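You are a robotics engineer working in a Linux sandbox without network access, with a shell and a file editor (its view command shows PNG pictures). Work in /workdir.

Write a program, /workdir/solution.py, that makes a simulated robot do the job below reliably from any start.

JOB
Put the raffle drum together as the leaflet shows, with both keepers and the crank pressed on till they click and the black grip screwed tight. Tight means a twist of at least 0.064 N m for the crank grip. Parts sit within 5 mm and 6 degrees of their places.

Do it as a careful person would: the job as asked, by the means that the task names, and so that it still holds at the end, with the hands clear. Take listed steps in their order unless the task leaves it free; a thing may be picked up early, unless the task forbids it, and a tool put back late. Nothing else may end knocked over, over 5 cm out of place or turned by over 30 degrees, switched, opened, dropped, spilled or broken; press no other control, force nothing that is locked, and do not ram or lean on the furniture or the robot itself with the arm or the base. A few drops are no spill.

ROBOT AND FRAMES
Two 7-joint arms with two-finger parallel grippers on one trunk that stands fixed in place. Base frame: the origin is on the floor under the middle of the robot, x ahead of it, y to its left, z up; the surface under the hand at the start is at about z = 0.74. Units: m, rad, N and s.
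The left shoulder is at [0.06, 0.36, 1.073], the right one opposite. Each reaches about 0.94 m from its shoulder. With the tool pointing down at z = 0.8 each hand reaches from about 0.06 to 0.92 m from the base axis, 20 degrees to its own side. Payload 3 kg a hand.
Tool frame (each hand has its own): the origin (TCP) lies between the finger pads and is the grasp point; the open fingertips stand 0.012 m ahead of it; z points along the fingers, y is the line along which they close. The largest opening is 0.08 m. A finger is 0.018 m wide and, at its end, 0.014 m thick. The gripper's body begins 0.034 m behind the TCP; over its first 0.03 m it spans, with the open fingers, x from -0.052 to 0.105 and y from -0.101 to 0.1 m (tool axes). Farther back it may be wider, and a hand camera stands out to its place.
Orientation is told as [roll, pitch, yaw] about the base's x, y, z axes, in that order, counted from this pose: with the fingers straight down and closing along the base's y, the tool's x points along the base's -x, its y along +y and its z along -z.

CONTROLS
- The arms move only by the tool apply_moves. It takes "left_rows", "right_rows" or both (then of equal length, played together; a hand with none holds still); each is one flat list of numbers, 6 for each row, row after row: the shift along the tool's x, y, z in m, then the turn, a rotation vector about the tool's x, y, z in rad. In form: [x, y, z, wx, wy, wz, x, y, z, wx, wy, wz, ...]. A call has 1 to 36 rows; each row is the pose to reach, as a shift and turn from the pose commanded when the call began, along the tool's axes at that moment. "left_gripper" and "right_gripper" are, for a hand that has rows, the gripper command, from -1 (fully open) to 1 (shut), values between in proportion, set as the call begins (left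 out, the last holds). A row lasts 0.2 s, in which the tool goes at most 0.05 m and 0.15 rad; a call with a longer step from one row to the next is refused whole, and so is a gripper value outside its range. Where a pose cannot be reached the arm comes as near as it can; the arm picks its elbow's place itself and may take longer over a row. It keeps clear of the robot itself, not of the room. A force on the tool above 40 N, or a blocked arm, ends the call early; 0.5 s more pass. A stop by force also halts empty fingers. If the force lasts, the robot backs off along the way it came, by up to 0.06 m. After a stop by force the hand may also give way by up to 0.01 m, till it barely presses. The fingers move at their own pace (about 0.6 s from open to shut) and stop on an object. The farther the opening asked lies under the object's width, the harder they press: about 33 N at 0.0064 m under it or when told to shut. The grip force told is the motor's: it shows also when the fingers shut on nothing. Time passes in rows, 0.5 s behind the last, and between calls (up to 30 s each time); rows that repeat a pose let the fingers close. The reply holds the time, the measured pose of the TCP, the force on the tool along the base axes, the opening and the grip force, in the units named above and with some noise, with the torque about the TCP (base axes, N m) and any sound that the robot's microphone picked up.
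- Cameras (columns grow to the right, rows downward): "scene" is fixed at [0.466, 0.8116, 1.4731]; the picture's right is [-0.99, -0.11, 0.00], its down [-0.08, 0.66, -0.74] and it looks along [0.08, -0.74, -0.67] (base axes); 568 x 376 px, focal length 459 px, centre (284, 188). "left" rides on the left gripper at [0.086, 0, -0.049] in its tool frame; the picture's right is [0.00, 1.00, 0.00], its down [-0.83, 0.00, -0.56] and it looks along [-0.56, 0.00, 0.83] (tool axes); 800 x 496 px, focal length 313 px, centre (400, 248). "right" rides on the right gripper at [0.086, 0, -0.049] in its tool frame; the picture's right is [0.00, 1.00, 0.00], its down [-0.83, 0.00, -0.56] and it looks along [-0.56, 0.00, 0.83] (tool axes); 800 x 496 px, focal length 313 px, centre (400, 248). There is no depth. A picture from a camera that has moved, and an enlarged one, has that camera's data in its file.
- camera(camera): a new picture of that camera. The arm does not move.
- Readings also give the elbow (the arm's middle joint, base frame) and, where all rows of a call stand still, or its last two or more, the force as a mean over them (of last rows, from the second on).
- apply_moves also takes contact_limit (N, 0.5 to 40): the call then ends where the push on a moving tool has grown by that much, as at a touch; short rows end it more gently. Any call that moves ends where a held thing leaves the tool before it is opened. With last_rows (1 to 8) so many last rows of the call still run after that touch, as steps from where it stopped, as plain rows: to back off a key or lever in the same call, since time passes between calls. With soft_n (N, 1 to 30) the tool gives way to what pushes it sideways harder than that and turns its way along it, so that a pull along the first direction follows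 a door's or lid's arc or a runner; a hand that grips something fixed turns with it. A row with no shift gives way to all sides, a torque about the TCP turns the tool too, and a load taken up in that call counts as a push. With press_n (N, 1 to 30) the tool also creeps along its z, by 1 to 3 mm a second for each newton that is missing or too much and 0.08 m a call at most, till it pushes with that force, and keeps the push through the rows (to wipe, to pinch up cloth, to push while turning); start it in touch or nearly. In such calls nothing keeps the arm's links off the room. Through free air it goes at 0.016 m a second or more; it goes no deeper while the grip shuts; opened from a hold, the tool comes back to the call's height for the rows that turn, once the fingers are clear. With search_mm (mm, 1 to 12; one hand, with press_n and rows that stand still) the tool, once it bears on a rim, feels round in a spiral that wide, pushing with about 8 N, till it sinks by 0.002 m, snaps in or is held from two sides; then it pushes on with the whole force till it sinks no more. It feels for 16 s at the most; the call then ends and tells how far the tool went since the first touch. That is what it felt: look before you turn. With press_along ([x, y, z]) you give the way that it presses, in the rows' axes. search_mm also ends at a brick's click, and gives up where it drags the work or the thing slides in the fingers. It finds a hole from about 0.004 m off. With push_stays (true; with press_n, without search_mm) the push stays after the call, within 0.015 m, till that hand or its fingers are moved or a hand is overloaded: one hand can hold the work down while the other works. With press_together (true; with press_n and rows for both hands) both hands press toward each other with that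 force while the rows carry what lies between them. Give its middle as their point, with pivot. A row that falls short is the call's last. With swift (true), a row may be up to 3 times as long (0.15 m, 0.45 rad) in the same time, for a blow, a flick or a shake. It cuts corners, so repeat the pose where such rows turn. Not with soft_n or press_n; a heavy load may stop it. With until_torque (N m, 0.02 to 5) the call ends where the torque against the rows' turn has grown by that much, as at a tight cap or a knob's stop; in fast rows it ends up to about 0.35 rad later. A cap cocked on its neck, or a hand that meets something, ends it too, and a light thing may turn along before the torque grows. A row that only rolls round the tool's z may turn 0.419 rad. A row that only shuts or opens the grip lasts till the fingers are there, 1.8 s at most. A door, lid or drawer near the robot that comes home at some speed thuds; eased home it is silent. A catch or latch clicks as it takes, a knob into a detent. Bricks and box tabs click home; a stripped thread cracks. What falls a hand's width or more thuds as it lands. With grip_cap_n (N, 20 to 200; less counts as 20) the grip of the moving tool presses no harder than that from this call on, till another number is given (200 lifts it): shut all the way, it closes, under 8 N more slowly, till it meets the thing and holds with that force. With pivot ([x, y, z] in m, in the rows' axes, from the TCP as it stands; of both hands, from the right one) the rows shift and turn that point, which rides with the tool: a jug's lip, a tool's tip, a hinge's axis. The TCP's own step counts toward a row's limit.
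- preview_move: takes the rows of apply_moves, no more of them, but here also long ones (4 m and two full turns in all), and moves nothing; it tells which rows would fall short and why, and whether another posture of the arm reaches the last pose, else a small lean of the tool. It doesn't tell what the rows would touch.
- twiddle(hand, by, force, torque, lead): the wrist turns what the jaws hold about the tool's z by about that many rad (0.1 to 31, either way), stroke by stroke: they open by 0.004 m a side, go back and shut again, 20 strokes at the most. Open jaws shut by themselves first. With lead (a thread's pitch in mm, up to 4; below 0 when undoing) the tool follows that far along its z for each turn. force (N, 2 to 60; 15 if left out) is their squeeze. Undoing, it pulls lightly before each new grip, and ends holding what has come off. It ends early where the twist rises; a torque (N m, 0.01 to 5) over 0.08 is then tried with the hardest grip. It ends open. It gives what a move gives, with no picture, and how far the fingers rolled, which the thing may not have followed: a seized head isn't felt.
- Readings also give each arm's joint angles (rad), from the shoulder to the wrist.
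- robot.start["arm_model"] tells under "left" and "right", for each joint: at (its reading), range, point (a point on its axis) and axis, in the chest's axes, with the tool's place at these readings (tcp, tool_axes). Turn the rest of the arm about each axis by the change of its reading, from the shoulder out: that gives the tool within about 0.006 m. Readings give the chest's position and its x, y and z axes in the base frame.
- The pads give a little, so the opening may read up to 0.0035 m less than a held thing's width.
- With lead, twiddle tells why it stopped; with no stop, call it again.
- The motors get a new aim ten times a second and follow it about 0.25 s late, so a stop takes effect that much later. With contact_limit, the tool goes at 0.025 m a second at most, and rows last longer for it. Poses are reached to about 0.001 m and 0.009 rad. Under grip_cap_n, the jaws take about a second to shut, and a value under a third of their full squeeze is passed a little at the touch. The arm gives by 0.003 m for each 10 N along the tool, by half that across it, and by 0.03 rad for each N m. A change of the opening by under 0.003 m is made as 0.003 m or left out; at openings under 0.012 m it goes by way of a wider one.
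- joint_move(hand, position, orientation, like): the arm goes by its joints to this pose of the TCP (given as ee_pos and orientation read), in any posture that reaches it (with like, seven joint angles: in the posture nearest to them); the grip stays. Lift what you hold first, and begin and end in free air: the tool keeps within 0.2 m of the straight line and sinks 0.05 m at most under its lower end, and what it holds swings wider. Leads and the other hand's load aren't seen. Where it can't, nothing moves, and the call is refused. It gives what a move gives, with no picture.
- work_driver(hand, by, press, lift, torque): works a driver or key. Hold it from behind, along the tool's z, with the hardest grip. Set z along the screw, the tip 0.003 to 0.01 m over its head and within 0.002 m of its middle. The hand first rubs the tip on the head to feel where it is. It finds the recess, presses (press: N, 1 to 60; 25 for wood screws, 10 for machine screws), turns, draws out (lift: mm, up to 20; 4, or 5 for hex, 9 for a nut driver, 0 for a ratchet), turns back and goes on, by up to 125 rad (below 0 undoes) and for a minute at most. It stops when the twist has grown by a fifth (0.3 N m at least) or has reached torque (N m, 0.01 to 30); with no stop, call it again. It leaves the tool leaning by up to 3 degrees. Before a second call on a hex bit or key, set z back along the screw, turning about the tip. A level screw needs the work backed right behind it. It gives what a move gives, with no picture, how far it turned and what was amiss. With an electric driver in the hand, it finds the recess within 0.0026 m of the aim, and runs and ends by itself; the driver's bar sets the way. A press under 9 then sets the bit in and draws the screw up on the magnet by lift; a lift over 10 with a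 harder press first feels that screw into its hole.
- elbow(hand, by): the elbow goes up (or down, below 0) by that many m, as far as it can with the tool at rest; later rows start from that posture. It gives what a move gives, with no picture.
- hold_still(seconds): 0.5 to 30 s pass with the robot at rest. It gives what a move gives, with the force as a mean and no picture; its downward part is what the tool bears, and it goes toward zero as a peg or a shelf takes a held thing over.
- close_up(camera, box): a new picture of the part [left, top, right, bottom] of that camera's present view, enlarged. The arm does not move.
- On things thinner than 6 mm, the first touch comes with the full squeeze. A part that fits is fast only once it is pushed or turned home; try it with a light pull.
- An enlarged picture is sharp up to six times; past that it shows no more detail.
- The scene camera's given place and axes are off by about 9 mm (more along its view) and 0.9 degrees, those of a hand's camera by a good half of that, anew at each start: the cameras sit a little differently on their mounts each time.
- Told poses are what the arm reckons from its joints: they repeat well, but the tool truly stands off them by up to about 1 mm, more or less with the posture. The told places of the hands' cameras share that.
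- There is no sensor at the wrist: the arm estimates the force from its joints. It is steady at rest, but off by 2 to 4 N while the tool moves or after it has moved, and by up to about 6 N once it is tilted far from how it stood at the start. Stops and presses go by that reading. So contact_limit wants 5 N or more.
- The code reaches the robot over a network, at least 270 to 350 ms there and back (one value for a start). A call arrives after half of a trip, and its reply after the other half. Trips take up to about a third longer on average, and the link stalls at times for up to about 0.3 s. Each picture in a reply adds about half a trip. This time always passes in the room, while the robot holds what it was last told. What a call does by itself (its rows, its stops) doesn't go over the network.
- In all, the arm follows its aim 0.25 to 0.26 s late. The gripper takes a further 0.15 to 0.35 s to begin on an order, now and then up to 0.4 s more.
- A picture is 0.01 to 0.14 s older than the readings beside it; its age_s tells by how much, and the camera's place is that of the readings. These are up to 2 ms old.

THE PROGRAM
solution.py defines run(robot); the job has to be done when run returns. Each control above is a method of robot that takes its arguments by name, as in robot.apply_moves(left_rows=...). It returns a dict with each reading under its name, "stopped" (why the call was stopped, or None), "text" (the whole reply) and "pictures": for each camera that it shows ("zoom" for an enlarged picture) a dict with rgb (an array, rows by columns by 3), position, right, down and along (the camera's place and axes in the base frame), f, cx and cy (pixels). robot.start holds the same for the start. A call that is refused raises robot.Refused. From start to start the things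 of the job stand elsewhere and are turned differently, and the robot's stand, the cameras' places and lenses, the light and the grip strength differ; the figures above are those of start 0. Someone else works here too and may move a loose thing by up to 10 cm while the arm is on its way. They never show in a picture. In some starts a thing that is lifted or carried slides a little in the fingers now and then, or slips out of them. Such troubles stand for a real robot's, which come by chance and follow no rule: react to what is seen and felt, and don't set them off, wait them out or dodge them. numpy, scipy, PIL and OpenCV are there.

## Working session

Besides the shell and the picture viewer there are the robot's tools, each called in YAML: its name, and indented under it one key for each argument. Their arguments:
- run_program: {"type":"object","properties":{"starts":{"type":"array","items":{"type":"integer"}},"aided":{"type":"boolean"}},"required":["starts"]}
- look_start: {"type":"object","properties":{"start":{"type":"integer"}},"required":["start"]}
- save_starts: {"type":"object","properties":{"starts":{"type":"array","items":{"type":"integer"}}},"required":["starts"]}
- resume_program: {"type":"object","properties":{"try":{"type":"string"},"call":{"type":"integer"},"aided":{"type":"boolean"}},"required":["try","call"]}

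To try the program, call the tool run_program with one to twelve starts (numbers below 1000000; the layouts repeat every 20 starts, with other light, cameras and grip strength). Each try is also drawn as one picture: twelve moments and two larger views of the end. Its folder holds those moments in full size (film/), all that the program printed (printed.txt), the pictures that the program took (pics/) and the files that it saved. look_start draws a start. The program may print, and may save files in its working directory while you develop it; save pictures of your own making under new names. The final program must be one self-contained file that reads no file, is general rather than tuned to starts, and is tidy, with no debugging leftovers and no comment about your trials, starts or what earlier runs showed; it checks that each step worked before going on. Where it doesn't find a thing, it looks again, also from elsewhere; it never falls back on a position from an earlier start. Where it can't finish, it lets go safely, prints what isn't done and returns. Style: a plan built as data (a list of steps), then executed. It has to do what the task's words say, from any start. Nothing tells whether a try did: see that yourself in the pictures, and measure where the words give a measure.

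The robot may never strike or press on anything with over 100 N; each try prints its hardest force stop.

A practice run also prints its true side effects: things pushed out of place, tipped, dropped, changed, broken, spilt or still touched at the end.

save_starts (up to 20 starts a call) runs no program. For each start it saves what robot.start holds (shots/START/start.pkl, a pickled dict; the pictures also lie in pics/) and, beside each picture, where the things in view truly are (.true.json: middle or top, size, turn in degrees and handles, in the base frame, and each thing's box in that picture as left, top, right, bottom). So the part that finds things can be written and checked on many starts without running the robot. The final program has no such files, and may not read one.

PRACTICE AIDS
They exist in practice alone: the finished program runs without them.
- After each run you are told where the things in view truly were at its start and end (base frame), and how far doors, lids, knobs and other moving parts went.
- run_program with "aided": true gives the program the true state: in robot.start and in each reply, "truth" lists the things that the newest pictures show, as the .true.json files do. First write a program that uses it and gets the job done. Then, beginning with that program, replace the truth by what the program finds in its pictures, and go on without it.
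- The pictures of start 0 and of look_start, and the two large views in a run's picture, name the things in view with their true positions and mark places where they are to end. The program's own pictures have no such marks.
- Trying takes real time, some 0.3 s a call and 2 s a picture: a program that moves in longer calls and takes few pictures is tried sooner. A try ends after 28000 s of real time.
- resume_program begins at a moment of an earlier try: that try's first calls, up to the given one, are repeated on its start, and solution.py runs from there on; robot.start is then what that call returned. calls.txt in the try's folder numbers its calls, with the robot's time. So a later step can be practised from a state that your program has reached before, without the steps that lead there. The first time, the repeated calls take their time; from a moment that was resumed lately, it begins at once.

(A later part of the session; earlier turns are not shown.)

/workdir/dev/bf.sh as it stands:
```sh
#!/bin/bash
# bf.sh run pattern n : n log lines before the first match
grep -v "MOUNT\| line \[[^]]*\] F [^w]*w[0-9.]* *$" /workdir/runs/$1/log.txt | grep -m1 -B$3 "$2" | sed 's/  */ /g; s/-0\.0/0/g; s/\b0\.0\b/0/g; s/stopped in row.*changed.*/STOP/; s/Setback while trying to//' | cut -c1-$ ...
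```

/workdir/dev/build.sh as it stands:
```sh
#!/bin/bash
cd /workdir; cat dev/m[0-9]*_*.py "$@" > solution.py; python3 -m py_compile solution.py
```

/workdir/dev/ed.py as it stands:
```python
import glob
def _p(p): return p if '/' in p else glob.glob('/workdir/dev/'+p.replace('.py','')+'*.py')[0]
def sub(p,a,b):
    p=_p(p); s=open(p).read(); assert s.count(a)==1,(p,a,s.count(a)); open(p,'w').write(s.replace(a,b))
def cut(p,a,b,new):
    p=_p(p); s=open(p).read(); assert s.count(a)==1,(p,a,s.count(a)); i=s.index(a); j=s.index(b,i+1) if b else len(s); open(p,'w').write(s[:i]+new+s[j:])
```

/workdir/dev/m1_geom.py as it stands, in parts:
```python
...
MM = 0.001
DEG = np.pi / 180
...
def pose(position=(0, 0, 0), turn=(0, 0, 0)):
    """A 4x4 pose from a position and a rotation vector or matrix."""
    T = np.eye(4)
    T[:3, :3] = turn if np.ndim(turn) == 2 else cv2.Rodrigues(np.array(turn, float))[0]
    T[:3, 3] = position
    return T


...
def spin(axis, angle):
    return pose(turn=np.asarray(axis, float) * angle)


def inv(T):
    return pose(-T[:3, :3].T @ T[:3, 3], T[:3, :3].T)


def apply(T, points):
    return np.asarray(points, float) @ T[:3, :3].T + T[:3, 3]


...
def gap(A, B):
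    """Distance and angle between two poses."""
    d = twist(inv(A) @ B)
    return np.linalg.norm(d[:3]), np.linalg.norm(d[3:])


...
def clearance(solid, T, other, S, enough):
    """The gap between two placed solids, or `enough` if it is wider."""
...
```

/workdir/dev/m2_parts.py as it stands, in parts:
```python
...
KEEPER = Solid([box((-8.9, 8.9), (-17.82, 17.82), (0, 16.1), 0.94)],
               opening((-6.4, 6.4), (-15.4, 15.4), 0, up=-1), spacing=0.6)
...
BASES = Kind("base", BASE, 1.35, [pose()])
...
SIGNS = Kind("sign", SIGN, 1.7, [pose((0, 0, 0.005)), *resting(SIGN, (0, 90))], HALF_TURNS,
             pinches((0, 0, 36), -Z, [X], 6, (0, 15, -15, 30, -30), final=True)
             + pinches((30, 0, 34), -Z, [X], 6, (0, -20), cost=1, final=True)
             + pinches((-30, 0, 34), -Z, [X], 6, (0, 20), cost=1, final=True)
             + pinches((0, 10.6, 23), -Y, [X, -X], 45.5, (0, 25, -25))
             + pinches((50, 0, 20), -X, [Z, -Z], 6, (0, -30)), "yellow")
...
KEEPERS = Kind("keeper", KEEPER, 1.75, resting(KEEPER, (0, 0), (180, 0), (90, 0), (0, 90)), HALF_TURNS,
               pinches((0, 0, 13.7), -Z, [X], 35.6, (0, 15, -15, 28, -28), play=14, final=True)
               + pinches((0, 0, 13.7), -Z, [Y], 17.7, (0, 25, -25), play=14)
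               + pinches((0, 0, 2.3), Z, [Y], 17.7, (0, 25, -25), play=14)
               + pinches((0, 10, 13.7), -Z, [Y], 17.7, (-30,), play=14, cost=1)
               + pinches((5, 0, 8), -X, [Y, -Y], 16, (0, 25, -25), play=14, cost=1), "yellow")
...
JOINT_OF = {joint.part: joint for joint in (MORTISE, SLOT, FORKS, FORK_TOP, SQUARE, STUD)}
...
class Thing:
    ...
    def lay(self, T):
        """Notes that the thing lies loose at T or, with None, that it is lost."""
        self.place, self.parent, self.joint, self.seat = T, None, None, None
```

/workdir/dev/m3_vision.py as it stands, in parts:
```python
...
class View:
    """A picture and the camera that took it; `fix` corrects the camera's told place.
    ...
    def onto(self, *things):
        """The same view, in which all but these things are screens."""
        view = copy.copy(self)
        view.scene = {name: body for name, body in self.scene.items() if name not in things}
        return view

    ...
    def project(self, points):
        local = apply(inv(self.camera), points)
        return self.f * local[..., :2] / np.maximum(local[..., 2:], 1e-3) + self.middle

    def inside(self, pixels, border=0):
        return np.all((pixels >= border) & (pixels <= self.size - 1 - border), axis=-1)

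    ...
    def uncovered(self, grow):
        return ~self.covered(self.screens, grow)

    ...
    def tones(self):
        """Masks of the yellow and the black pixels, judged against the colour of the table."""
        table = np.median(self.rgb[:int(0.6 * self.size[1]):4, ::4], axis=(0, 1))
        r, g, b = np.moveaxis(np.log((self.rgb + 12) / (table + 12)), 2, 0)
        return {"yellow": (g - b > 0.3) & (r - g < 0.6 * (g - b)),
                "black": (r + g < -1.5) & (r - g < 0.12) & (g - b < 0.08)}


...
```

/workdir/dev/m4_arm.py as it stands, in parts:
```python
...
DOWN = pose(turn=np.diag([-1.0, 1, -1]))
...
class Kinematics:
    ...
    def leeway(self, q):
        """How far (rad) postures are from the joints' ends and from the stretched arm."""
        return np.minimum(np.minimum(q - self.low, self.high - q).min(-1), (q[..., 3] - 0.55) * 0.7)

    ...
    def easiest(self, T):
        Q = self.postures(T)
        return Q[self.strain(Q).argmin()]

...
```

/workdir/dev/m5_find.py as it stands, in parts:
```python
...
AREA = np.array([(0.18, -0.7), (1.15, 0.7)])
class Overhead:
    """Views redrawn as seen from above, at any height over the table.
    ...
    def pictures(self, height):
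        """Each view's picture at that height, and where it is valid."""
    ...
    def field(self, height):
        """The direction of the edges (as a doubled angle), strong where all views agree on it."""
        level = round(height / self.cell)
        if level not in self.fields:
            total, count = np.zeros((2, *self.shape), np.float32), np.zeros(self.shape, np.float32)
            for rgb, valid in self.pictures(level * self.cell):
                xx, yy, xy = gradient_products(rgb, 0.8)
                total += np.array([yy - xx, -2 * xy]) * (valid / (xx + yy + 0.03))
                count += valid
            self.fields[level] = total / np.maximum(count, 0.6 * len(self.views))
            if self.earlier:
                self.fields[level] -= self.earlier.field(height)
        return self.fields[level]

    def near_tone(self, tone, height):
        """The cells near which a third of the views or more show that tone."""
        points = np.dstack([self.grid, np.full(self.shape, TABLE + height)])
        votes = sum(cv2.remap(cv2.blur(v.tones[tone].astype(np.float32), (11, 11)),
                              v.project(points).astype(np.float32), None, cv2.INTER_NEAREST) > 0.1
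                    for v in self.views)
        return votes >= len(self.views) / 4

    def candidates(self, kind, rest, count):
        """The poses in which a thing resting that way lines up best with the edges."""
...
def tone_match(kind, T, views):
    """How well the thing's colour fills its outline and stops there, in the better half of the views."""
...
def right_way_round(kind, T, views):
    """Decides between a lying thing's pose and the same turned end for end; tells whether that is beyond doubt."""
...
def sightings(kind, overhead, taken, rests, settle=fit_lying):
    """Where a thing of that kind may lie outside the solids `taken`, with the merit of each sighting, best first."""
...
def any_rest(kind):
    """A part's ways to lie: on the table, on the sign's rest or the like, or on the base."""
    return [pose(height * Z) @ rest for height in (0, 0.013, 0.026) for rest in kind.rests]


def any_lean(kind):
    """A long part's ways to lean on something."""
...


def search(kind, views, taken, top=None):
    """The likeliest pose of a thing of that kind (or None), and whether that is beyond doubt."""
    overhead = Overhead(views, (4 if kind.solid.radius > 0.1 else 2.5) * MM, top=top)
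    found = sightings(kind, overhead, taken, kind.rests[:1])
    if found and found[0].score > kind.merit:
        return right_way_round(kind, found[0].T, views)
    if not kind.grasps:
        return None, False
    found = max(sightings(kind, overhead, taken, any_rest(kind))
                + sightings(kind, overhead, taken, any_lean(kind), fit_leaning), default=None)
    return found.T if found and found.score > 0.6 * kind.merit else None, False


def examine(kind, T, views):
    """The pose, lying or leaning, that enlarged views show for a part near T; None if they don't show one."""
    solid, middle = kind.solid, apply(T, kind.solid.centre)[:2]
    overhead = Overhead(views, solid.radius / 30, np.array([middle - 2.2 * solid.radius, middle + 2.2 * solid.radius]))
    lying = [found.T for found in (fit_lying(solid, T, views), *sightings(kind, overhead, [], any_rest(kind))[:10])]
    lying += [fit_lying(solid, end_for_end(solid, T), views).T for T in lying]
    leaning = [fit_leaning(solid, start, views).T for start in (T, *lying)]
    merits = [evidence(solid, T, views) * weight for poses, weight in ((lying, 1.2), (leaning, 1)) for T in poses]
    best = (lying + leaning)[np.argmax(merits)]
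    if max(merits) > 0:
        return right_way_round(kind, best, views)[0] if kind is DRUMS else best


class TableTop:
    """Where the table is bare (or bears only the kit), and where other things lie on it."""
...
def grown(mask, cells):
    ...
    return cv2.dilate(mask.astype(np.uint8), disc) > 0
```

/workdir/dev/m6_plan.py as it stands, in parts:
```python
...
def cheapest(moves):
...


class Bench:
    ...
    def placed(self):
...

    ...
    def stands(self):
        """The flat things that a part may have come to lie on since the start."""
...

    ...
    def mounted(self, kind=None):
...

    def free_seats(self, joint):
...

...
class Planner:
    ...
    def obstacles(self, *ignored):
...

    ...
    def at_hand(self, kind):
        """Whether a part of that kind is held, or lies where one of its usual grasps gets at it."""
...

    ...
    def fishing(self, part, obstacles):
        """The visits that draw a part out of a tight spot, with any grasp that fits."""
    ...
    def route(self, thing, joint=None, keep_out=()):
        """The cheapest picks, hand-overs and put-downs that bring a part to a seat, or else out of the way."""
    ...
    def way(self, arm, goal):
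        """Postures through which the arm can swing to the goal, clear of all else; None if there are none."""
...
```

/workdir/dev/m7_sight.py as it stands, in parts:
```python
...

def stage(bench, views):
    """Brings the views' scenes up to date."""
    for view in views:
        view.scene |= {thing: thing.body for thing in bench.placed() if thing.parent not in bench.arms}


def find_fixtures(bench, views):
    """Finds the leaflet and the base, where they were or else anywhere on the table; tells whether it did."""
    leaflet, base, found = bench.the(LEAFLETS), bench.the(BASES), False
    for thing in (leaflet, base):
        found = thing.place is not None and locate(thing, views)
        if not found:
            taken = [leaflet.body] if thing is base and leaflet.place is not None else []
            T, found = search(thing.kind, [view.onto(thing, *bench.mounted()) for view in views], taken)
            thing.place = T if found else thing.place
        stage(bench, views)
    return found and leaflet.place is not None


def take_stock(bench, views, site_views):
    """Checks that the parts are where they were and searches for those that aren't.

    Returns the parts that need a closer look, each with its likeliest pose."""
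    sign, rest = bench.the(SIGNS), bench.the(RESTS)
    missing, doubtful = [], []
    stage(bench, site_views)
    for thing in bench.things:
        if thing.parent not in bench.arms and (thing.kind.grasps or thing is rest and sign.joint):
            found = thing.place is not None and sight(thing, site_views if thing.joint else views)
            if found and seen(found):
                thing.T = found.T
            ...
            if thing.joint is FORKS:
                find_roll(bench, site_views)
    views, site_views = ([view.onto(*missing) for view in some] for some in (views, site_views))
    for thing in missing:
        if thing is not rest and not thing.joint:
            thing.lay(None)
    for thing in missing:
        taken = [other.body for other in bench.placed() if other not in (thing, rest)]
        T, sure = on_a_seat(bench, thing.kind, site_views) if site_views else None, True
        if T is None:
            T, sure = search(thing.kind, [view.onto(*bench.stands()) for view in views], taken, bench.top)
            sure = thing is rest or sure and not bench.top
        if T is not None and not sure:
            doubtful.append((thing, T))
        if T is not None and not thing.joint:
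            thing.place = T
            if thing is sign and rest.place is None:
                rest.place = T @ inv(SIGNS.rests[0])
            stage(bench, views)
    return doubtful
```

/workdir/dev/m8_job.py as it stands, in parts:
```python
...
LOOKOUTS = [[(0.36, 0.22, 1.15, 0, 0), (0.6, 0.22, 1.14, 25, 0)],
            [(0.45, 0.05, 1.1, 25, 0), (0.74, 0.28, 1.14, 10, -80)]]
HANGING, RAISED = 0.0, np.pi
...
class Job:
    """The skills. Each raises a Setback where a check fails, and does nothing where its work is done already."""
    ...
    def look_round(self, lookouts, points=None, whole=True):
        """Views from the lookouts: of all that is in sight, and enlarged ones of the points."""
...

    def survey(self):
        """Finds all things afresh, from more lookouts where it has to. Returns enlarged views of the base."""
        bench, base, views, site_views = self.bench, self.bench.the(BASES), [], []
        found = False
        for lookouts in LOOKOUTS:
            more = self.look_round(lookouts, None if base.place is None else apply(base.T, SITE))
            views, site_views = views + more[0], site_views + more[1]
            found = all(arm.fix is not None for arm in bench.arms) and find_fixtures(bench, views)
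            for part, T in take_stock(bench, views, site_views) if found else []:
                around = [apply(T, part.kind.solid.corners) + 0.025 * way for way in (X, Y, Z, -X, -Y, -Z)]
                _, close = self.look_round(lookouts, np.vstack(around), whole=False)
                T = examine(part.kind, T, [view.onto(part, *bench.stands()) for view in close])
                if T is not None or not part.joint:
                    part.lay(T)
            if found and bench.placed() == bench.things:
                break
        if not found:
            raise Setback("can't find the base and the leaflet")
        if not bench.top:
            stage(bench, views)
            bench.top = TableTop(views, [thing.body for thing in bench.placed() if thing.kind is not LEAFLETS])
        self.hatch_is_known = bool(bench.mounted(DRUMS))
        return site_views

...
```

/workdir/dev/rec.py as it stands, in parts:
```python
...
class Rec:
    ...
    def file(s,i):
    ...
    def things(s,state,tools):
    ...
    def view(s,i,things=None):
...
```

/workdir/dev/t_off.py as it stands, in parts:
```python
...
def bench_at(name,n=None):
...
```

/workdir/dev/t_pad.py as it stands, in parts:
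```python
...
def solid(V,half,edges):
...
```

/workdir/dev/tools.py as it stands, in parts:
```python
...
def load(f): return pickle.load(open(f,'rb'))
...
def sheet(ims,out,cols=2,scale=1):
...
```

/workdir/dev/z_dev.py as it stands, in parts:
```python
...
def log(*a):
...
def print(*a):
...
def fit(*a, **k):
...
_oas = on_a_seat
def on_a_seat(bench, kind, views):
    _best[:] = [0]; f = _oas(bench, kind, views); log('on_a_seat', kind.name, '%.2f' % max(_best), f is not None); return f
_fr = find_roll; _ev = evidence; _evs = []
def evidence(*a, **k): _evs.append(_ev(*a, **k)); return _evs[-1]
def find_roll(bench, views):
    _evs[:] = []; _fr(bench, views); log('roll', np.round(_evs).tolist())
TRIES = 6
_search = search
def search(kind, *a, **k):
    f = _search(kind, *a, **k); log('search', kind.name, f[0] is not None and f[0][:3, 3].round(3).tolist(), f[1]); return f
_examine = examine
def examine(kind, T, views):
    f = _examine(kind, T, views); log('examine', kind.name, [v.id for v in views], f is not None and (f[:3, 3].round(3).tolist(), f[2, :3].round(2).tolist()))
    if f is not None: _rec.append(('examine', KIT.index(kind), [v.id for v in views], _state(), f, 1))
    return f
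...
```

```bash
cd /workdir && export OMP_NUM_THREADS=1 OPENBLAS_NUM_THREADS=1 && mkdir -p dev/bak36 && cp dev/m[0-9]_*.py dev/z_dev.py dev/bak36/ && python - <<'E'
exec(open('dev/ed.py').read())
cut('m5','def search(kind','def examine','''def search(kind, views, taken, top=None):
    """The likeliest poses of a thing of that kind, and whether the first is beyond doubt."""
    overhead = Overhead(views, (4 if kind.solid.radius > 0.1 else 2.5) * MM, top=top)
    found = sightings(kind, overhead, taken, kind.rests[:1])
    if found and found[0].score > kind.merit:
        T, sure = right_way_round(kind, found[0].T, views)
        return [T], sure
    guesses = []
    for guess in sorted(sightings(kind, overhead, taken, any_rest(kind))
                        + sightings(kind, overhead, taken, any_lean(kind), fit_leaning) if kind.grasps else [])[::-1]:
        if guess.score > 0.6 * kind.merit and all(clearance(kind.solid, guess.T, kind.solid, T) > 0 for T in guesses):
            guesses.append(guess.T)
    return guesses[:3], False


''')
sub('m5','''    if max(merits) > 0:
''','''    if max(merits) > 0 and (not kind.tone or tone_match(kind, best, views) > 0.18):
''')
sub('m7','''            T, found = search(thing.kind, [view.onto(thing, *bench.mounted()) for view in views], taken)
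            thing.place = T if found else thing.place
''','''            guesses, found = search(thing.kind, [view.onto(thing, *bench.mounted()) for view in views], taken)
            thing.place = guesses[0] if found else thing.place
''')
sub('m7','each with its likeliest pose."""','each with its likeliest poses."""')
cut('m7','        T, sure = on_a_seat(','    return doubtful','''        guesses, sure = on_a_seat(bench, thing.kind, site_views), True
        if not guesses:
            guesses, sure = search(thing.kind, [view.onto(*bench.stands()) for view in views], taken, bench.top)
            sure = thing is rest or sure and not bench.top
        if guesses and not sure:
            doubtful.append((thing, guesses))
        if guesses and not thing.joint:
            thing.place = guesses[0]
            if thing is sign and rest.place is None:
                rest.place = thing.place @ inv(SIGNS.rests[0])
            stage(bench, views)
''')
cut('m7','def on_a_seat','def stage','''def on_a_seat(bench, kind, views):
    """A list with the pose of a part of that kind that has dropped onto one of its free seats, if there is one."""
    joint = JOINT_OF.get(kind)
    seats = bench.free_seats(joint) if joint and views else []
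    fits = sorted(fit(kind.solid, host.T @ seat @ pose(height * MM * Z), views, (1, 1, 4, 3, 3, 3), reach=5 * MM)
                  for host, seat in seats if host.joint or host.kind is BASES for height in range(0, joint.depth, 5))
    return [found.T for found in fits[-1:] if found.score > 0.7 and found.share > 0.3]


''')
cut('m8','            for part, T in take_stock','            if found and bench.placed()','''            for part, guesses in take_stock(bench, views, site_views) if found else []:
                T = self.look_closer(part, guesses, lookouts)
                if T is not None or not part.joint:
                    part.lay(T)
''')
sub('m8','''    def survey(self):
''','''    def look_closer(self, part, guesses, lookouts):
        """The part's pose as enlarged views show it at one of the guesses; None if it is at none of them."""
        for guess in guesses:
            around = [apply(guess, part.kind.solid.corners) + 0.025 * way for way in (X, Y, Z, -X, -Y, -Z)]
            _, views = self.look_round(lookouts, np.vstack(around), whole=False)
            T = examine(part.kind, guess, [view.onto(part, *self.bench.stands()) for view in views])
            if T is not None:
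                return T

    def survey(self):
''')
s=open('dev/z_dev.py').read()
s=s.replace("f[0] is not None and f[0][:3, 3].round(3).tolist(), f[1])","[T[:3, 3].round(3).tolist() for T in f[0]], f[1])").replace("'%.2f' % max(_best), f is not None)","'%.2f' % max(_best), bool(f))")
open('dev/z_dev.py','w').write(s)
E
grep -n "def clearance" -A14 dev/m1_geom.py; grep -n "search(\|on_a_seat(\|take_stock(" dev/*.py | grep -v "^dev/m[0-9]" | cut -c1-140; dev/build.sh dev/z_dev.py; cat dev/tools.py | head -20
```

```text
216:def clearance(solid, T, other, S, enough):
217-    """The gap between two placed solids, or `enough` if it is wider."""
218-    M = inv(S) @ T
219-    if np.linalg.norm(apply(M, solid.centre) - other.centre) < solid.radius + other.radius + enough:
220-        for body, points in ((other, apply(M, solid.probes)), (solid, apply(inv(M), other.probes))):
221-            near = np.all(np.abs(points - body.centre) < body.half_size + max(enough, 0), axis=1)
222-            if near.any():
223-                enough = min(enough, body.distance(points[near]).min())
224-    return enough
dev/sm.py:17:        elif 'heard' in s: out.append(' <'+re.search(r"heard: ([^']*)",s).group(1)+'>')
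dev/t_find.py:9:        f=search(k,V,taken); new=[(k.solid,f.T)]+[(REST,f.T@pose((0,0,-0.005)))]*(k is SIGNS)
dev/t_lost.py:7:        if 'sight leaflet' in l: ids=eval(re.search(r'\[[0-9, ]*\]',l).group())
dev/t_lost.py:15:            t0=time.time(); find_fixtures(b,views); D=take_stock(b,views,site); sightings=_s
dev/t_lost.py:18:                close=[R.view(i,b.things).onto(t,*b.stands()) for i in eval(re.search(r'\[[0-9, ]*\]',ex).group())] if ex e
dev/t_slips.py:8:            k=re.search(r'the (\w+) slipped',l).group(1)
dev/z_dev.py:79:def on_a_seat(bench, kind, views):
dev/z_dev.py:87:def search(kind, *a, **k):
dev/z_dev.py:88:    f = _search(kind, *a, **k); log('search', kind.name, [T[:3, 3].round(3).tolist() for T in f[0]], f[1]); return f
import pickle,glob,sys,os
for _m in sorted(glob.glob('/workdir/dev/m[0-9]*_*.py')): exec(compile(open(_m).read(),_m,'exec'))
np.set_printoptions(precision=3,suppress=True,linewidth=170)
def load(f): return pickle.load(open(f,'rb'))
def draw(view,items,scale=1,rot=True):
    im=np.ascontiguousarray(view.rgb.clip(0,255).astype(np.uint8)[...,::-1])
    im=cv2.resize(im,None,fx=scale,fy=scale,interpolation=cv2.INTER_CUBIC)
    for solid,T in items:
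        m=Matches(view,solid,T,4,most=500)
        if not len(m.at): continue
        miss=m.misses(T)[0]
        for p,e in zip(view.project(apply(T,m.at)),miss):
            c=((p+0.5)*scale-0.5)
            cv2.circle(im,tuple((c*16).round().astype(int)),14,(0,255,0) if abs(e)<1.5 else (255,0,255),-1,cv2.LINE_AA,4)
    return im[::-1,::-1] if rot else im
def sheet(ims,out,cols=2,scale=1):
    h=max(i.shape[0] for i in ims); w=max(i.shape[1] for i in ims)
    S=np.zeros((h*((len(ims)+cols-1)//cols),w*cols,3),np.uint8)
    for k,i in enumerate(ims): S[(k//cols)*h:(k//cols)*h+i.shape[0],(k%cols)*w:(k%cols)*w+i.shape[1]]=i
    if scale!=1: S=cv2.resize(S,None,fx=scale,fy=scale,interpolation=cv2.INTER_AREA)
```

```bash
cd /workdir && export OMP_NUM_THREADS=1 OPENBLAS_NUM_THREADS=1 && python - <<'E'
exec(open('dev/ed.py').read())
cut('m5','''    guesses = []
    for guess in sorted''','def examine','''    if not kind.grasps:
        return [], False
    found = sightings(kind, overhead, taken, any_rest(kind))
    found += sightings(kind, overhead, taken, any_lean(kind), fit_leaning)
    guesses = []
    for guess in sorted(found, reverse=True):
        if guess.score > 0.6 * kind.merit and all(clearance(solid, guess.T, solid, T, 0.01) > 0 for T in guesses):
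            guesses.append(guess.T)
    return guesses[:3], False


''')
sub('m5','''    overhead = Overhead(views, (4 if kind.solid.radius > 0.1 else 2.5) * MM, top=top)
''','''    solid = kind.solid
    overhead = Overhead(views, (4 if solid.radius > 0.1 else 2.5) * MM, top=top)
''')
E
cat > dev/t_lost.py <<'E'
# replay every search for a lost part in dev runs
exec(open('/workdir/dev/t_off.py').read())
import re
for d in sorted(sum((glob.glob('/workdir/runs/'+a) for a in sys.argv[1:]),[])):
    name=d.split('/')[-1]; L=open(d+'/log.txt').read().split('\n'); ids=None; count=0
    for n,l in enumerate(L):
        if 'sight leaflet' in l: ids=eval(re.search(r'\[[0-9, ]*\]',l).group())
        if ' search ' in l and ids and len(ids)<5 and count<int(os.environ.get('N',9)):
            count+=1
            ex=next((x for x in L[n:n+12] if 'examine' in x),'')
            b,P,R=bench_at(name,ids[0]); b0=bench_at(name,4)[0]; b.top.views=[R.view(i,b0.things) for i in range(4)]; stage(b0,b.top.views)
            if 'extent' not in b.top.__dict__: b.top.extent=grown(b.top.bare|b.top.clutter,5)
            views=[R.view(i,b.things) for i in ids]; site=[R.view(i+1,b.things) for i in ids]; ids=None; sc=[]
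            _s=sightings
            def sightings(*a):
                r=_s(*a); sc.extend((f.score,f.T) for f in r); return r
            t0=time.time(); find_fixtures(b,views); D=take_stock(b,views,site); sightings=_s
            for t,G in D:
                close=[R.view(i,b.things).onto(t,*b.stands()) for i in eval(re.search(r'\[[0-9, ]*\]',ex).group())] if ex else []
                print(name,t.kind.name,'WAS',ex.split('] ',1)[-1],'%.0fs'%(time.time()-t0),flush=True)
                for T in G:
                    vs=close if close and all(v.inside(v.project(T[:3,3])) for v in close[:2]) else [v.onto(t,*b.stands()) for v in site]
                    T2=examine(t.kind,T,vs)
                    print('   ',T[:3,3],'%.2f'%max(s for s,S in sc if S is T or len(G)==1),T2 is not None and (T2[:3,3].round(3).tolist(),T2[2,:3].round(2).tolist()),flush=True)
                    if T2 is not None: break
            if not D: print(name,'nothing',l)
            elif os.environ.get('ROUTE') and T2 is not None: t.lay(T2); print(P.at_hand(t.kind),[(m.action,m.arm.name,round(m.cost,1)) for m in P.route(t,JOINT_OF[t.kind]) or []],bool(cheapest(P.fishing(t,P.obstacles(t)))))
E
N=2 ROUTE=1 timeout 550 python dev/t_lost.py 036_start240
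```

```text
036_start240 post WAS ([0.605, -0.011, 0.747], [1.0, 0.0, -0.0]) 3s
    [ 0.606 -0.011  0.747] 1.56 ([0.605, -0.011, 0.747], [1.0, 0.0, -0.0])
False [] True
036_start240 keeper WAS ([0.53, 0.251, 0.747], [-1.0, 0.0, 0.0]) 15s
    [0.529 0.251 0.748] 1.57 False
    [0.569 0.235 0.749] 1.30 False
    [0.541 0.227 0.782] 1.08 False
```

```bash
cd /workdir && export OMP_NUM_THREADS=1 OPENBLAS_NUM_THREADS=1 && cat > /tmp/a.py <<'E'
exec(open('/workdir/dev/t_off.py').read())
name='036_start240'; ids=[56,58,60,62]
b,P,R=bench_at(name,ids[0]); b0=bench_at(name,4)[0]; b.top.views=[R.view(i,b0.things) for i in range(4)]; stage(b0,b.top.views)
views=[R.view(i,b.things) for i in ids]; site=[R.view(i+1,b.things) for i in ids]
c=np.array([0.741,0.253,0.774])
for V in (views,site):
    vs=[v.onto(*b.stands()) for v in V]
    o=Overhead(vs,2.5*MM,top=b.top)
    cell=tuple(np.round((c[:2]-AREA[0])/o.cell).astype(int))
    print('valid',[valid[cell] for rgb,valid in o.pictures(0.04)],'tone',o.near_tone('yellow',0.034)[cell], [v.tones['yellow'][tuple(v.project(c+0.008*Z).astype(int)[::-1])] for v in vs if v.inside(v.project(c))])
    for rest in any_rest(KEEPERS)[8:]:
        C=o.candidates(KEEPERS,rest,30)
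        print([(i,round(float(s),2)) for i,(s,T) in enumerate(C) if np.linalg.norm(apply(T,KEEPER.centre)-c)<0.02],len(C))
ims=[]
for v in (views[0],site[0],views[1],site[1]):
    p=v.project(c).astype(int); r=int(v.f*0.1); im=v.rgb.copy(); vv=v.onto(*b.stands()); im[~vv.uncovered(2)]*=0.6; im=np.pad(im,((r,r),(r,r),(0,0)))
    ims.append(cv2.resize(im[p[1]:p[1]+2*r,p[0]:p[0]+2*r][::-1,::-1,::-1].astype(np.uint8),(300,300)))
sheet(ims,'/workdir/pics/a.png',4)
E
python /tmp/a.py
```

```text
valid [np.False_, np.False_, np.False_, np.False_] tone True [np.False_, np.True_, np.False_, np.False_]
[(20, 0.16)] 23
[(25, 0.16)] 26
[(24, 0.17)] 26
[(20, 0.19)] 29
valid [np.False_, np.False_, np.False_, np.False_] tone True [np.False_, np.True_, np.False_, np.False_]
[] 30
[] 30
[] 30
[(6, 0.25)] 30
```

View /workdir/pics/a.png

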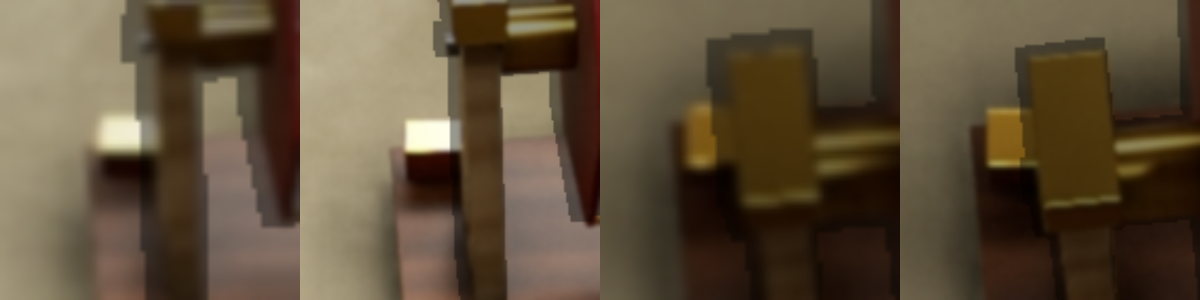

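```bash
cd /workdir && cat dev/z_res.py; grep -n " 51[01]\.\| 50[4-9]\." runs/036_start240/calls.txt | cut -c1-150; head -3 runs/036_start240/calls.txt | cut -c1-150; cat dev/m4_arm.py | sed -n 95,222p
```

```text
# dev: resume with the believed state of an earlier run
_i0 = Job.__init__
def _ri(self, robot):
    _i0(self, robot); b = self.bench
    for t, (p, par, j, seat) in zip(b.things, pickle.loads(STATE)):
        t.place = p; t.parent = None if par is None else b.things[par]
        if j: t.joint = JOINT_OF[t.kind]; t.seat = min(t.joint.seats, key=lambda S: gap(S, seat)[0])
Job.__init__ = _ri
263:263 504.5 s apply_moves
264:264 507.1 s joint_move
265:265 509.2 s joint_move
266:266 510.9 s joint_move
1 2.0 s joint_move
2 4.5 s joint_move
3 6.5 s joint_move
    def easiest(self, T):
        Q = self.postures(T)
        return Q[self.strain(Q).argmin()]

    def strain(self, q):
        """A cost that favours postures with the elbow up and the joints far from their ends."""
        return 0.25 / (self.leeway(q) + 0.05) + 0.6 * q[..., 2] ** 2 + 0.3 * q[..., 0] ** 2


class Arm:
    """One arm with its gripper and camera. It keeps count of the pose last commanded, since rows start there."""

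    def __init__(self, robot, name, readings):
        self.robot, self.name, self.readings = robot, name, readings
        self.kin = Kinematics(readings["arm_model"][name], readings["chest position"])
        self.side = np.sign(self.kin.shoulder[1])
        self.parked = self.kin.easiest(pose((0.36, 0.5 * self.side, 1.12)) @ DOWN)
        self.aim, self.clicks = self.T, 0
        self.whole = self.fix = self.grasp = self.load = self.way_out = None

    def reading(self, name):
        return np.array(self.readings[f"{self.name}_{name}"])

    @property
    def T(self):
        return pose(self.reading("ee_pos"), Rotation.from_euler("xyz", self.reading("orientation")).as_matrix()) @ DOWN

    @property
    def q(self):
        return self.reading("joint angles")

    @property
    def width(self):
        return float(self.reading("width"))

    def resistance(self, way):
        return -self.reading("ft_force") @ way

    def call(self, control, **arguments):
        reply = control(**arguments)
        self.readings.update(reply)
        self.clicks += "snap" in reply["text"]
        if reply["stopped"]:
            self.aim = self.T
        if self.load and self.width < self.grasp.width / 3:
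            thing, self.load, self.grasp = self.load, None, None
            thing.lay(None)
            raise Setback(f"the {thing.kind.name} slipped out of the fingers")
        return reply

    def follow(self, poses, pace=25 * MM, touch=None):
        """Goes through the poses on straight lines. With `touch` (N), tells whether a touch ended it."""
        path = [self.aim]
        for T in poses:
            start = path[-1]
            count = int(np.ceil(max(*np.divide(gap(start, T), (pace, 0.085)), 1)))
            path += [blend(start, T, (i + 1) / count) for i in range(count)]
        options = {"contact_limit": touch} if touch else {}
        for first in range(1, len(path), 36):
            rows = [twist(inv(self.aim) @ T) for T in path[first:first + 36]]
            self.aim = path[first:first + 36][-1]
            stopped = self.call(self.robot.apply_moves, **{f"{self.name}_rows": np.ravel(rows).tolist()},
                                **options)["stopped"]
            if stopped and not touch:
                raise Setback(f"the {self.name} arm was stopped: {stopped}")
            if stopped:
                return True
            if np.any(np.greater(gap(self.T, self.aim), (0.025, 0.12))):
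                self.swing(self.q)
                raise Setback(f"the {self.name} arm fell short of its aim")
        return False

    def roll(self, angle):
        self.follow(rolling(self.aim, angle))

    def jaws(self, opening):
        command = float(np.clip(1 - opening / 0.04, -1, 1))
        self.call(self.robot.apply_moves, **{f"{self.name}_rows": [0.0] * 6, f"{self.name}_gripper": command})

    def swing(self, q):
        """Goes to a posture by the joints, in strides that the arm accepts."""
        stops = np.linspace(self.q, q, 4 * int(np.abs(q - self.q)[:6].max() / 0.9 + 1) + 1)
        while len(stops) > 1:
            stride = next((n for n in (4, 2, 3, 1, 5, 6, 8) if n < len(stops) and self.reaches(stops[n])), None)
            if stride is None:
                raise Setback(f"the {self.name} arm refused a move")
            stops = stops[stride:]

    def reaches(self, q):
        """Makes one move by the joints; tells whether it was accepted."""
        T = self.kin.tool(q)
        R = (T @ DOWN)[:3, :3]
        yaw = heading(R[:, 0])
        R = turns(2, -yaw) @ R
        angles = np.array([np.arctan2(-R[1, 2], R[1, 1]), np.arctan2(-R[2, 0], R[0, 0]), yaw])
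        before, self.aim = self.aim, T
        try:
            stopped = self.call(self.robot.joint_move, hand=self.name, position=T[:3, 3].tolist(),
                                orientation=angles.tolist(), like=q.tolist())["stopped"]
        except self.robot.Refused:
            self.aim = before
            return False
        if stopped:
            raise Setback(f"the {self.name} arm was stopped: {stopped}")
        return True

    def picture(self, points=None, zoom=4):
        """The camera's whole picture, or the part of it around some points, enlarged."""
        if points is not None:
            size = np.array(self.whole["rgb"].shape[1::-1])
            local = apply(inv(self.T @ MOUNT @ self.fix), points)
            pixels = (self.whole["f"] * local[:, :2] / np.maximum(local[:, 2:], 1e-3) + size / 2).clip(0, size)
            half = size / 2 * max(1 / zoom, *(np.ptp(pixels, axis=0) + 50) / size)
            if half[0] < 0.45 * size[0]:
                middle = ((pixels.min(0) + pixels.max(0)) / 2).clip(half, size - half)
                part = np.r_[middle - half, middle + half].clip(0, np.r_[size, size]).tolist()
                return self.robot.close_up(camera=self.name, box=part)["pictures"]["zoom"]
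        self.whole = self.robot.camera(camera=self.name)["pictures"][self.name]
        return self.whole

    def calibrate(self):
        """Finds how the camera sits on its mount; tells whether that worked."""
        self.jaws(0.08)
        self.fix, _ = locate_camera([self.picture()], np.eye(4), 4 * MM, steps=4)
        pads = [self.picture(apply(self.T, [(0, y, 0.002)]), zoom=5) for y in (-0.045, 0.045)]
        fix, score = locate_camera(pads, self.fix, 1 * MM)
        self.fix = fix if score > 0.8 else None
        return score > 0.8
```

```bash
cd /workdir && export OMP_NUM_THREADS=1 OPENBLAS_NUM_THREADS=1 && python - <<'E'
exec(open('dev/ed.py').read())
sub('m5','total / np.maximum(count, 0.6 * len(self.views))','total / np.maximum(count, 0.6 * min(len(self.views), 4))')
sub('m5','"""The cells near which a third of the views or more show that tone."""','"""The cells near which one of the views shows that tone."""')
sub('m5','''        votes = sum(cv2.remap(cv2.blur(v.tones[tone].astype(np.float32), (11, 11)),
                              v.project(points).astype(np.float32), None, cv2.INTER_NEAREST) > 0.1
                    for v in self.views)
        return votes >= len(self.views) / 4
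''','''        return np.any([cv2.remap(cv2.blur((v.tones[tone] & v.uncovered(1)).astype(np.float32), (11, 11)),
                                 v.project(points).astype(np.float32), None, cv2.INTER_NEAREST) > 0.1
                       for v in self.views], axis=0)
''')
sub('m8','''(0.74, 0.28, 1.14, 10, -80)]]''','''(0.74, 0.28, 1.14, 10, -80)],
            [(0.32, 0.12, 1.0, -25, 0), (0.45, 0.42, 1.04, -15, -50)]]''')
sub('m4','''        if self.load and self.width < self.grasp.width / 3:
''','''        if self.load and (self.width < self.grasp.width / 3 or "left the tool" in (reply["stopped"] or "")):
''')
E
grep -h "left the tool" runs/03[036]*/log.txt | sed 's/.* w\([0-9.]*\) stopped.*/\1/' | sort -n | tr '\n' ' '; echo; W=150 dev/bf.sh 036_start244 "arm was stopped" 6;  grep -A14 "arm was stopped" runs/036_start244/log.txt | cut -c1-130
cat > /tmp/a.py <<'E'
exec(open('/workdir/dev/t_off.py').read())
b,P,R=bench_at('036_start240',56)
for arm in b.arms:
  for x, y, z, pitch, yaw in LOOKOUTS[2]:
    T = pose((x, y * arm.side, z), Z * yaw * DEG * arm.side) @ spin(Y, pitch * DEG) @ DOWN
    q=arm.kin.easiest(T); print(q,arm.kin.leeway(q),len(P.way(arm,q)))
E
python /tmp/a.py
```

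```text
0.0 0.0 0.0 0.0 0.0 0.0 0.0 0.0 0.0 0.0 0.0 0.0 0.0 0.0 0.0 0.0 0.0 0.0 0.0 0.0 4.1 6.5 29.8   73.3  PRINT Setback while trying to stand both posts in the base: the right arm was stopped: stopped in row 5 (right hand): the held thing left the tool; the commanded pose is now the measured one. 
 67.8 . r touch [-0.1 -0.2 -0.1 | -0.1 0.2 0.1] F [2.3, 0.1, -1.1] w62.1 
 67.8 sight post [5] 0.94/1.00 [-0.1 0 -0.1 | 0 0 0] 
 67.8 sight post [4, 5] 0.93/1.00 [0 0 0 | 0 0 0] 
 69.5 . r touch [0 -0.1 -0.3 | -0.1 0.3 0] F [2.4, 0.2, -1.1] w62.1 
 71.5 . r jaws [0 -0.1 -0.3 | -0.1 0.3 0] F [2.2, 0.1, -1.2] w46.1 
 73.3 . r line [-0.7 -0.4 -0.2 | 0 -0.2 0.1] F [1.6, 3.1, 0.1] w29.8 stopped in row 5 (right hand): the held thing left the tool; the comma 
 73.3 PRINT  stand both posts in the base: the right arm was stopped: stopped in row 5 (right hand): the held thing left the tool; the commanded pose 
  73.3  PRINT Setback while trying to stand both posts in the base: the right arm was stopped: stopped in row 5 (right hand): the 
  73.3  SURVEY
  75.7  PRINT Setback while trying to find the parts: the post slipped out of the fingers.
  75.7  SURVEY
 108.1   sight leaflet [6, 8, 10, 12] 0.92/0.56 [0.2 -0.2 0.2 | -0.0 0.0 0.1] 
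 108.1   sight base [6, 8, 10, 12] 0.98/1.00 [0.2 -0.2 0.1 | -0.0 0.0 -0.0] 
 108.1   sight drum [6, 8, 10, 12] 0.83/1.00 [-0.2 -0.1 0.0 | -0.0 -0.0 0.0] 
 108.1   sight post [6, 8, 10, 12] 0.94/1.00 [0.4 -0.0 -0.3 | 0.1 0.0 -0.0] 
 108.1   sight sign [6, 8, 10, 12] 0.89/0.86 [0.2 0.3 -0.0 | 0.0 0.0 -0.1] 
 108.1   sight crank [6, 8, 10, 12] 0.87/1.00 [-0.0 0.5 -0.2 | 0.0 -0.0 -0.1] 
 108.1   sight grip [6, 8, 10, 12] 0.86/1.00 [-0.3 -0.0 -0.2 | 0.3 0.0 0.0] 
 108.1   sight keeper [6, 8, 10, 12] 0.95/1.00 [0.2 -0.1 0.0 | 0.0 0.0 0.0] 
 108.1   sight keeper [6, 8, 10, 12] 0.94/1.00 [0.3 0.1 0.3 | -0.0 0.0 -0.1] 
 108.1   on_a_seat post 0.34 False
 108.1   search post [0.682, -0.149, 0.748] True
[ 1.06  -0.654 -0.269  2.933 -0.8    0.693  1.412] 0.10435245931120107 1
[-0.169 -0.495 -0.06   2.688  0.274  0.845 -1.268] 0.3486454289252361 1
[ 1.06  -0.654 -0.269  2.933 -0.8    0.693  1.412] 0.10434365206228602 1
[-0.169 -0.495 -0.06   2.688  0.274  0.845 -1.268] 0.3486394855743029 1
```

```bash
cd /workdir && export OMP_NUM_THREADS=1 OPENBLAS_NUM_THREADS=1 && python - <<'E'
exec(open('dev/ed.py').read())
sub('m8','(0.32, 0.12, 1.0, -25, 0)','(0.39, 0.15, 1.02, -22, 0)')
sub('m4','''(self.width < self.grasp.width / 3 or "left the tool" in (reply["stopped"] or "")):''','''self.width < self.grasp.width / 3:''')
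E
python /tmp/a.py; cat > dev/mk_res.py <<'E'
# mk_res.py run view : state for resume_program -> /tmp/z_state.py
exec(open('/workdir/dev/t_off.py').read())
name,n=sys.argv[1],int(sys.argv[2]); b,P,R=bench_at(name,n)
pickle.dump((R.views[n]['state'],R.views[4]['state'],R.top,[(dict(R.views[i]['pic'],rgb=cv2.imread(R.file(i))[...,::-1]),R.views[i]['fix'],[(s,T) for k,s,T in R.views[i]['scene'] if k is None]) for i in range(4)]),open('/tmp/z_state.pkl','wb'))
E
cat > dev/z_res.py <<'E'

# dev: resume with the believed state of an earlier run (python dev/mk_res.py run view)
_i0 = Job.__init__
def _ri(self, robot):
    _i0(self, robot); b = self.bench; now, first, top, views = pickle.load(open('/workdir/dev/z_state.pkl', 'rb'))
    def put(state):
        for t, (p, par, j, seat) in zip(b.things, state):
            t.place = p; t.parent = None if par is None else b.things[par]
            if j: t.joint = JOINT_OF[t.kind]; t.seat = min(t.joint.seats, key=lambda S: gap(S, seat)[0])
    b.top = TableTop.__new__(TableTop); b.top.__dict__ = top; b.top.views = []
    for p, fix, scene in views:
        v = View(p, fix); v.scene = {i: (globals()[s], T) for i, (s, T) in enumerate(scene)}; b.top.views.append(v)
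    put(first); stage(b, b.top.views); put(now)
Job.__init__ = _ri
E
sed -i 's#/tmp/z_state.pkl#/workdir/dev/z_state.pkl#' dev/mk_res.py; python dev/mk_res.py 036_start240 56; echo "del PLAN[6:]; TRIES = 3" > /tmp/z_cut.py; dev/build.sh dev/z_dev.py dev/z_res.py /tmp/z_cut.py; ls -la dev/z_state.pkl
for s in 245 249; do W=130 dev/bf.sh 036_start$s "doesn't go in" 110 | grep -v "height\|l touch.*STOP\|r touch.*STOP" | tail -22; done
```

```text
[ 0.562 -0.553  0.046  2.851 -0.369  0.553  0.892] 0.18541228806776644 1
[-0.169 -0.495 -0.06   2.688  0.274  0.845 -1.268] 0.3486454289252361 1
[ 0.562 -0.553  0.046  2.852 -0.369  0.553  0.892] 0.18536432411138648 1
[-0.169 -0.495 -0.06   2.688  0.274  0.845 -1.268] 0.3486394855743029 1
-rw-r--r-- 1 agent agent 6727666 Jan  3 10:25 dev/z_state.pkl
 363.7 sight base [36] 1.00/0.06 [0 0.6 -0.4 | 0 0 -0.1] 
 363.7 sight drum [36] 0.92/0.78 [-0.4 0.7 0.1 | -9.2 0 0] seat[-0.4 0.7 0.1 | -9.2 0 0]
 363.7 BRING keeper keeper
 363.7 PICK keeper right g[0] c0.5 at[0.388, 0.184, 0.742]
 363.7 TAKE keeper right g[0] c0.5 at[0.388, 0.184, 0.742]
 367.0 . r jaws [0.1 -0.1 0.2 | -0.2 0.5 0.2] F [-0.2, -1.7, -0.8] w49.7 
 372.6 sight keeper [37] 1.00/1.00 [-2.7 -0.7 -0.1 | 0 0 -1.3] 
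 378.5 . r touch [-0.1 0 0.1 | -0.1 0.1 -0.1] F [0.7, 0.2, 2.2] w49.7 
 378.5 sight keeper [38] 1.00/1.00 [-0.1 -0.3 0 | 0 0 -0.4] 
 378.5 sight keeper [37, 38] 0.97/1.00 [0.2 0.2 -0.1 | 0 0 0.3] 
 380.0 . r touch [0 0.1 -0.2 | -0.2 0 -0.2] F [0.6, 0.1, 2.2] w49.7 
 382.0 . r jaws [0 0.1 -0.1 | -0.1 -0.1 -0.2] F [0.7, 0.1, 2.2] w35.5 
 383.8 SEAT keeper right g[0] c0.6 at[0.67, 002, 0.881]
 389.6 load keeper 39 0.94 0.94 [-0.2 -0.1 0 | -0.1 0 0] vs grasp [-0.2 -0.1 0.1 | -0.1 0 0] 
 389.6 sight base [39] 0.00/0.00 [0 0 0 | 0 0 0] 
 389.6 sight post [39] 0.85/0.28 [0.1 -0.7 -0.6 | 0.3 0.5 0.1] seat[0.1 -0.4 0.2 | 0.2 0.3 0]
 393.8 . r touch [0 0.2 0 | 0 -0.4 0] F [0.1, -0.2, 0.9] w35.5 
 393.8 load keeper 40 0.90 0.90 [0 -0.2 0 | -0.4 0 -2.1] vs grasp [-0.2 -0.3 0.1 | -0.6 0 -2.1] 
 393.8 sight base [39, 40] 0.00/0.00 [0 0 0 | 0 0 0] 
 393.8 sight post [39, 40] 0.85/0.28 [0 0 0 | 0 0 0] seat[0.1 -0.4 0.2 | 0.2 0.3 0]
 396.4 . r touch [0 -0.1 -0.3 | 0 -0.1 -0.3] F [-1.5, -0.8, 1.1] w35.5 
 512.1 PRINT  press both keepers on till they click: the keeper doesn't go in.
 457.2 sight base [47] 1.00/0.05 [0 -0.3 -0.1 | 0 0 0.7] 
 457.2 sight drum [47] 0.86/0.76 [-0.8 -0.7 -0.3 | 0.9 0 0] seat[-0.8 -0.7 -0.3 | 0.9 0 0]
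 457.2 BRING keeper keeper
 457.2 PICK keeper right g[0] c0.7 at[0.367, 0.249, 0.742]
 467.0 TAKE keeper right g[0] c0.7 at[0.367, 0.249, 0.742]
 468.4 . r jaws [0 0 0 | 0 -0.1 0.1] F [-1.5, 1.2, -0.3] w50.0 
 476.6 sight keeper [48] 1.00/1.00 [-0.2 0.5 -0.4 | 0 0 -0.4] 
 482.5 . r touch [-0.3 0.1 0.1 | -0.1 0 0.1] F [-2.5, 0.9, 1.8] w50.0 
 482.5 sight keeper [49] 0.99/1.00 [0.2 -0.3 -0.4 | 0 0 -0.3] 
 482.5 sight keeper [48, 49] 0.97/1.00 [-0.1 0.2 0.1 | 0 0 0.3] 
 484.1 . r touch [-0.1 0.2 -0.3 | -0.1 -0.1 0] F [-2.4, 0.9, 1.8] w50.0 
 485.8 . r jaws [-0.1 0.1 -0.3 | 0 -0.1 0] F [-2.4, 0.8, 1.7] w35.5 
 487.6 SEAT keeper right g[0] c0.5 at[0.552, 0.02, 0.88]
 497.6 load keeper 50 0.77 0.85 [-1.4 -0.2 0.5 | -0.3 -0.2 -0.4] vs grasp [-1.3 -0.2 0.8 | -0.3 -0.2 -0.4] SLID3
 497.6 sight base [50] 1.00/0.06 [0.1 0.3 0.3 | 0 0 0] 
 497.6 sight post [50] 0.98/0.47 [0.2 -0.3 0.8 | -0.3 0.2 0.7] seat[0 0 0.7 | -0.1 0.1 0.3]
 502.7 . r touch [0.3 0.3 -0.3 | 0.2 0.1 -0.1] F [-1.2, 1.2, 1.8] w35.5 
 502.7 load keeper 51 0.89 0.89 [0 0.1 0 | 0.1 0 0.4] vs grasp [-1.2 -0.1 0.8 | -0.2 -0.2 -0.1] 
 502.7 sight base [50, 51] 1.00/0.06 [0 0.1 0.2 | 0 0 0.3] 
 502.7 sight post [50, 51] 0.93/0.47 [0.1 0 0.1 | -0.1 0 0.3] seat[0.1 0.1 0.8 | -0.1 0.1 0.6]
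 505.5 . r touch [-0.5 0.2 0.2 | -0.2 -0.1 0.1] F [-2.6, -0.9, 1.2] w35.5 
 621.9 PRINT  press both keepers on till they click: the keeper doesn't go in.
```

resume_program:
  try: "036_start240"
  call: 266

```text
start 240: the program ran to its end; ended at 750 s after 118 calls; force stops 0; side effects: none; picture: runs/037_start240/film.png
truly, at the start (base frame, m): raffle base middle [0.691, 0.147, 0.753], turned -84.0 degrees; forked post middle [0.702, -0.063, 0.746], turned -2.0 degrees; forked post middle [0.704, -0.141, 0.746], turned 4.0 degrees; ticket drum middle [0.76, 0.396, 0.795], turned -171.0 degrees; raffle sign middle [0.552, 0.244, 0.768], turned -79.0 degrees; brass keeper middle [0.488, 0.117, 0.748], turned -15.0 degrees; brass keeper middle [0.49, 0.349, 0.748], turned 8.0 degrees; drum crank middle [0.539, 0.004, 0.75], turned 87.0 degrees; crank grip middle [0.487, 0.04, 0.752], turned 25.0 degrees; sign rest middle [0.552, 0.244, 0.747], turned -79.0 degrees; number card middle [0.506, 0.601, 0.754], turned -92.0 degrees; number card middle [0.588, 0.601, 0.754], turned -89.0 degrees; card rest middle [0.629, 0.635, 0.746], turned -90.0 degrees; number card middle [0.506, 0.669, 0.754], turned -90.0 degrees; heading card middle [0.695, 0.635, 0.754], turned -89.0 degrees; number card middle [0.588, 0.669, 0.754], turned -88.0 degrees
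truly, at the end (base frame, m): raffle base middle [0.691, 0.146, 0.753], turned -84.0 degrees; forked post middle [0.691, 0.239, 0.818], turned 96.0 degrees; forked post middle [0.711, 0.056, 0.819], turned 96.0 degrees; ticket drum middle [0.702, 0.138, 0.866], turned -174.0 degrees; raffle sign middle [0.633, 0.14, 0.78], turned -84.0 degrees; brass keeper middle [0.691, 0.239, 0.887], turned -84.0 degrees; brass keeper middle [0.711, 0.056, 0.887], turned -84.0 degrees; drum crank middle [0.539, 0.004, 0.75], turned 87.0 degrees; crank grip middle [0.487, 0.04, 0.752], turned 25.0 degrees; leaflet middle [0.951, 0.041, 0.873], turned -103.0 degrees; sign rest middle [0.551, 0.244, 0.747], turned -79.0 degrees
The raffle drum is put together.
```

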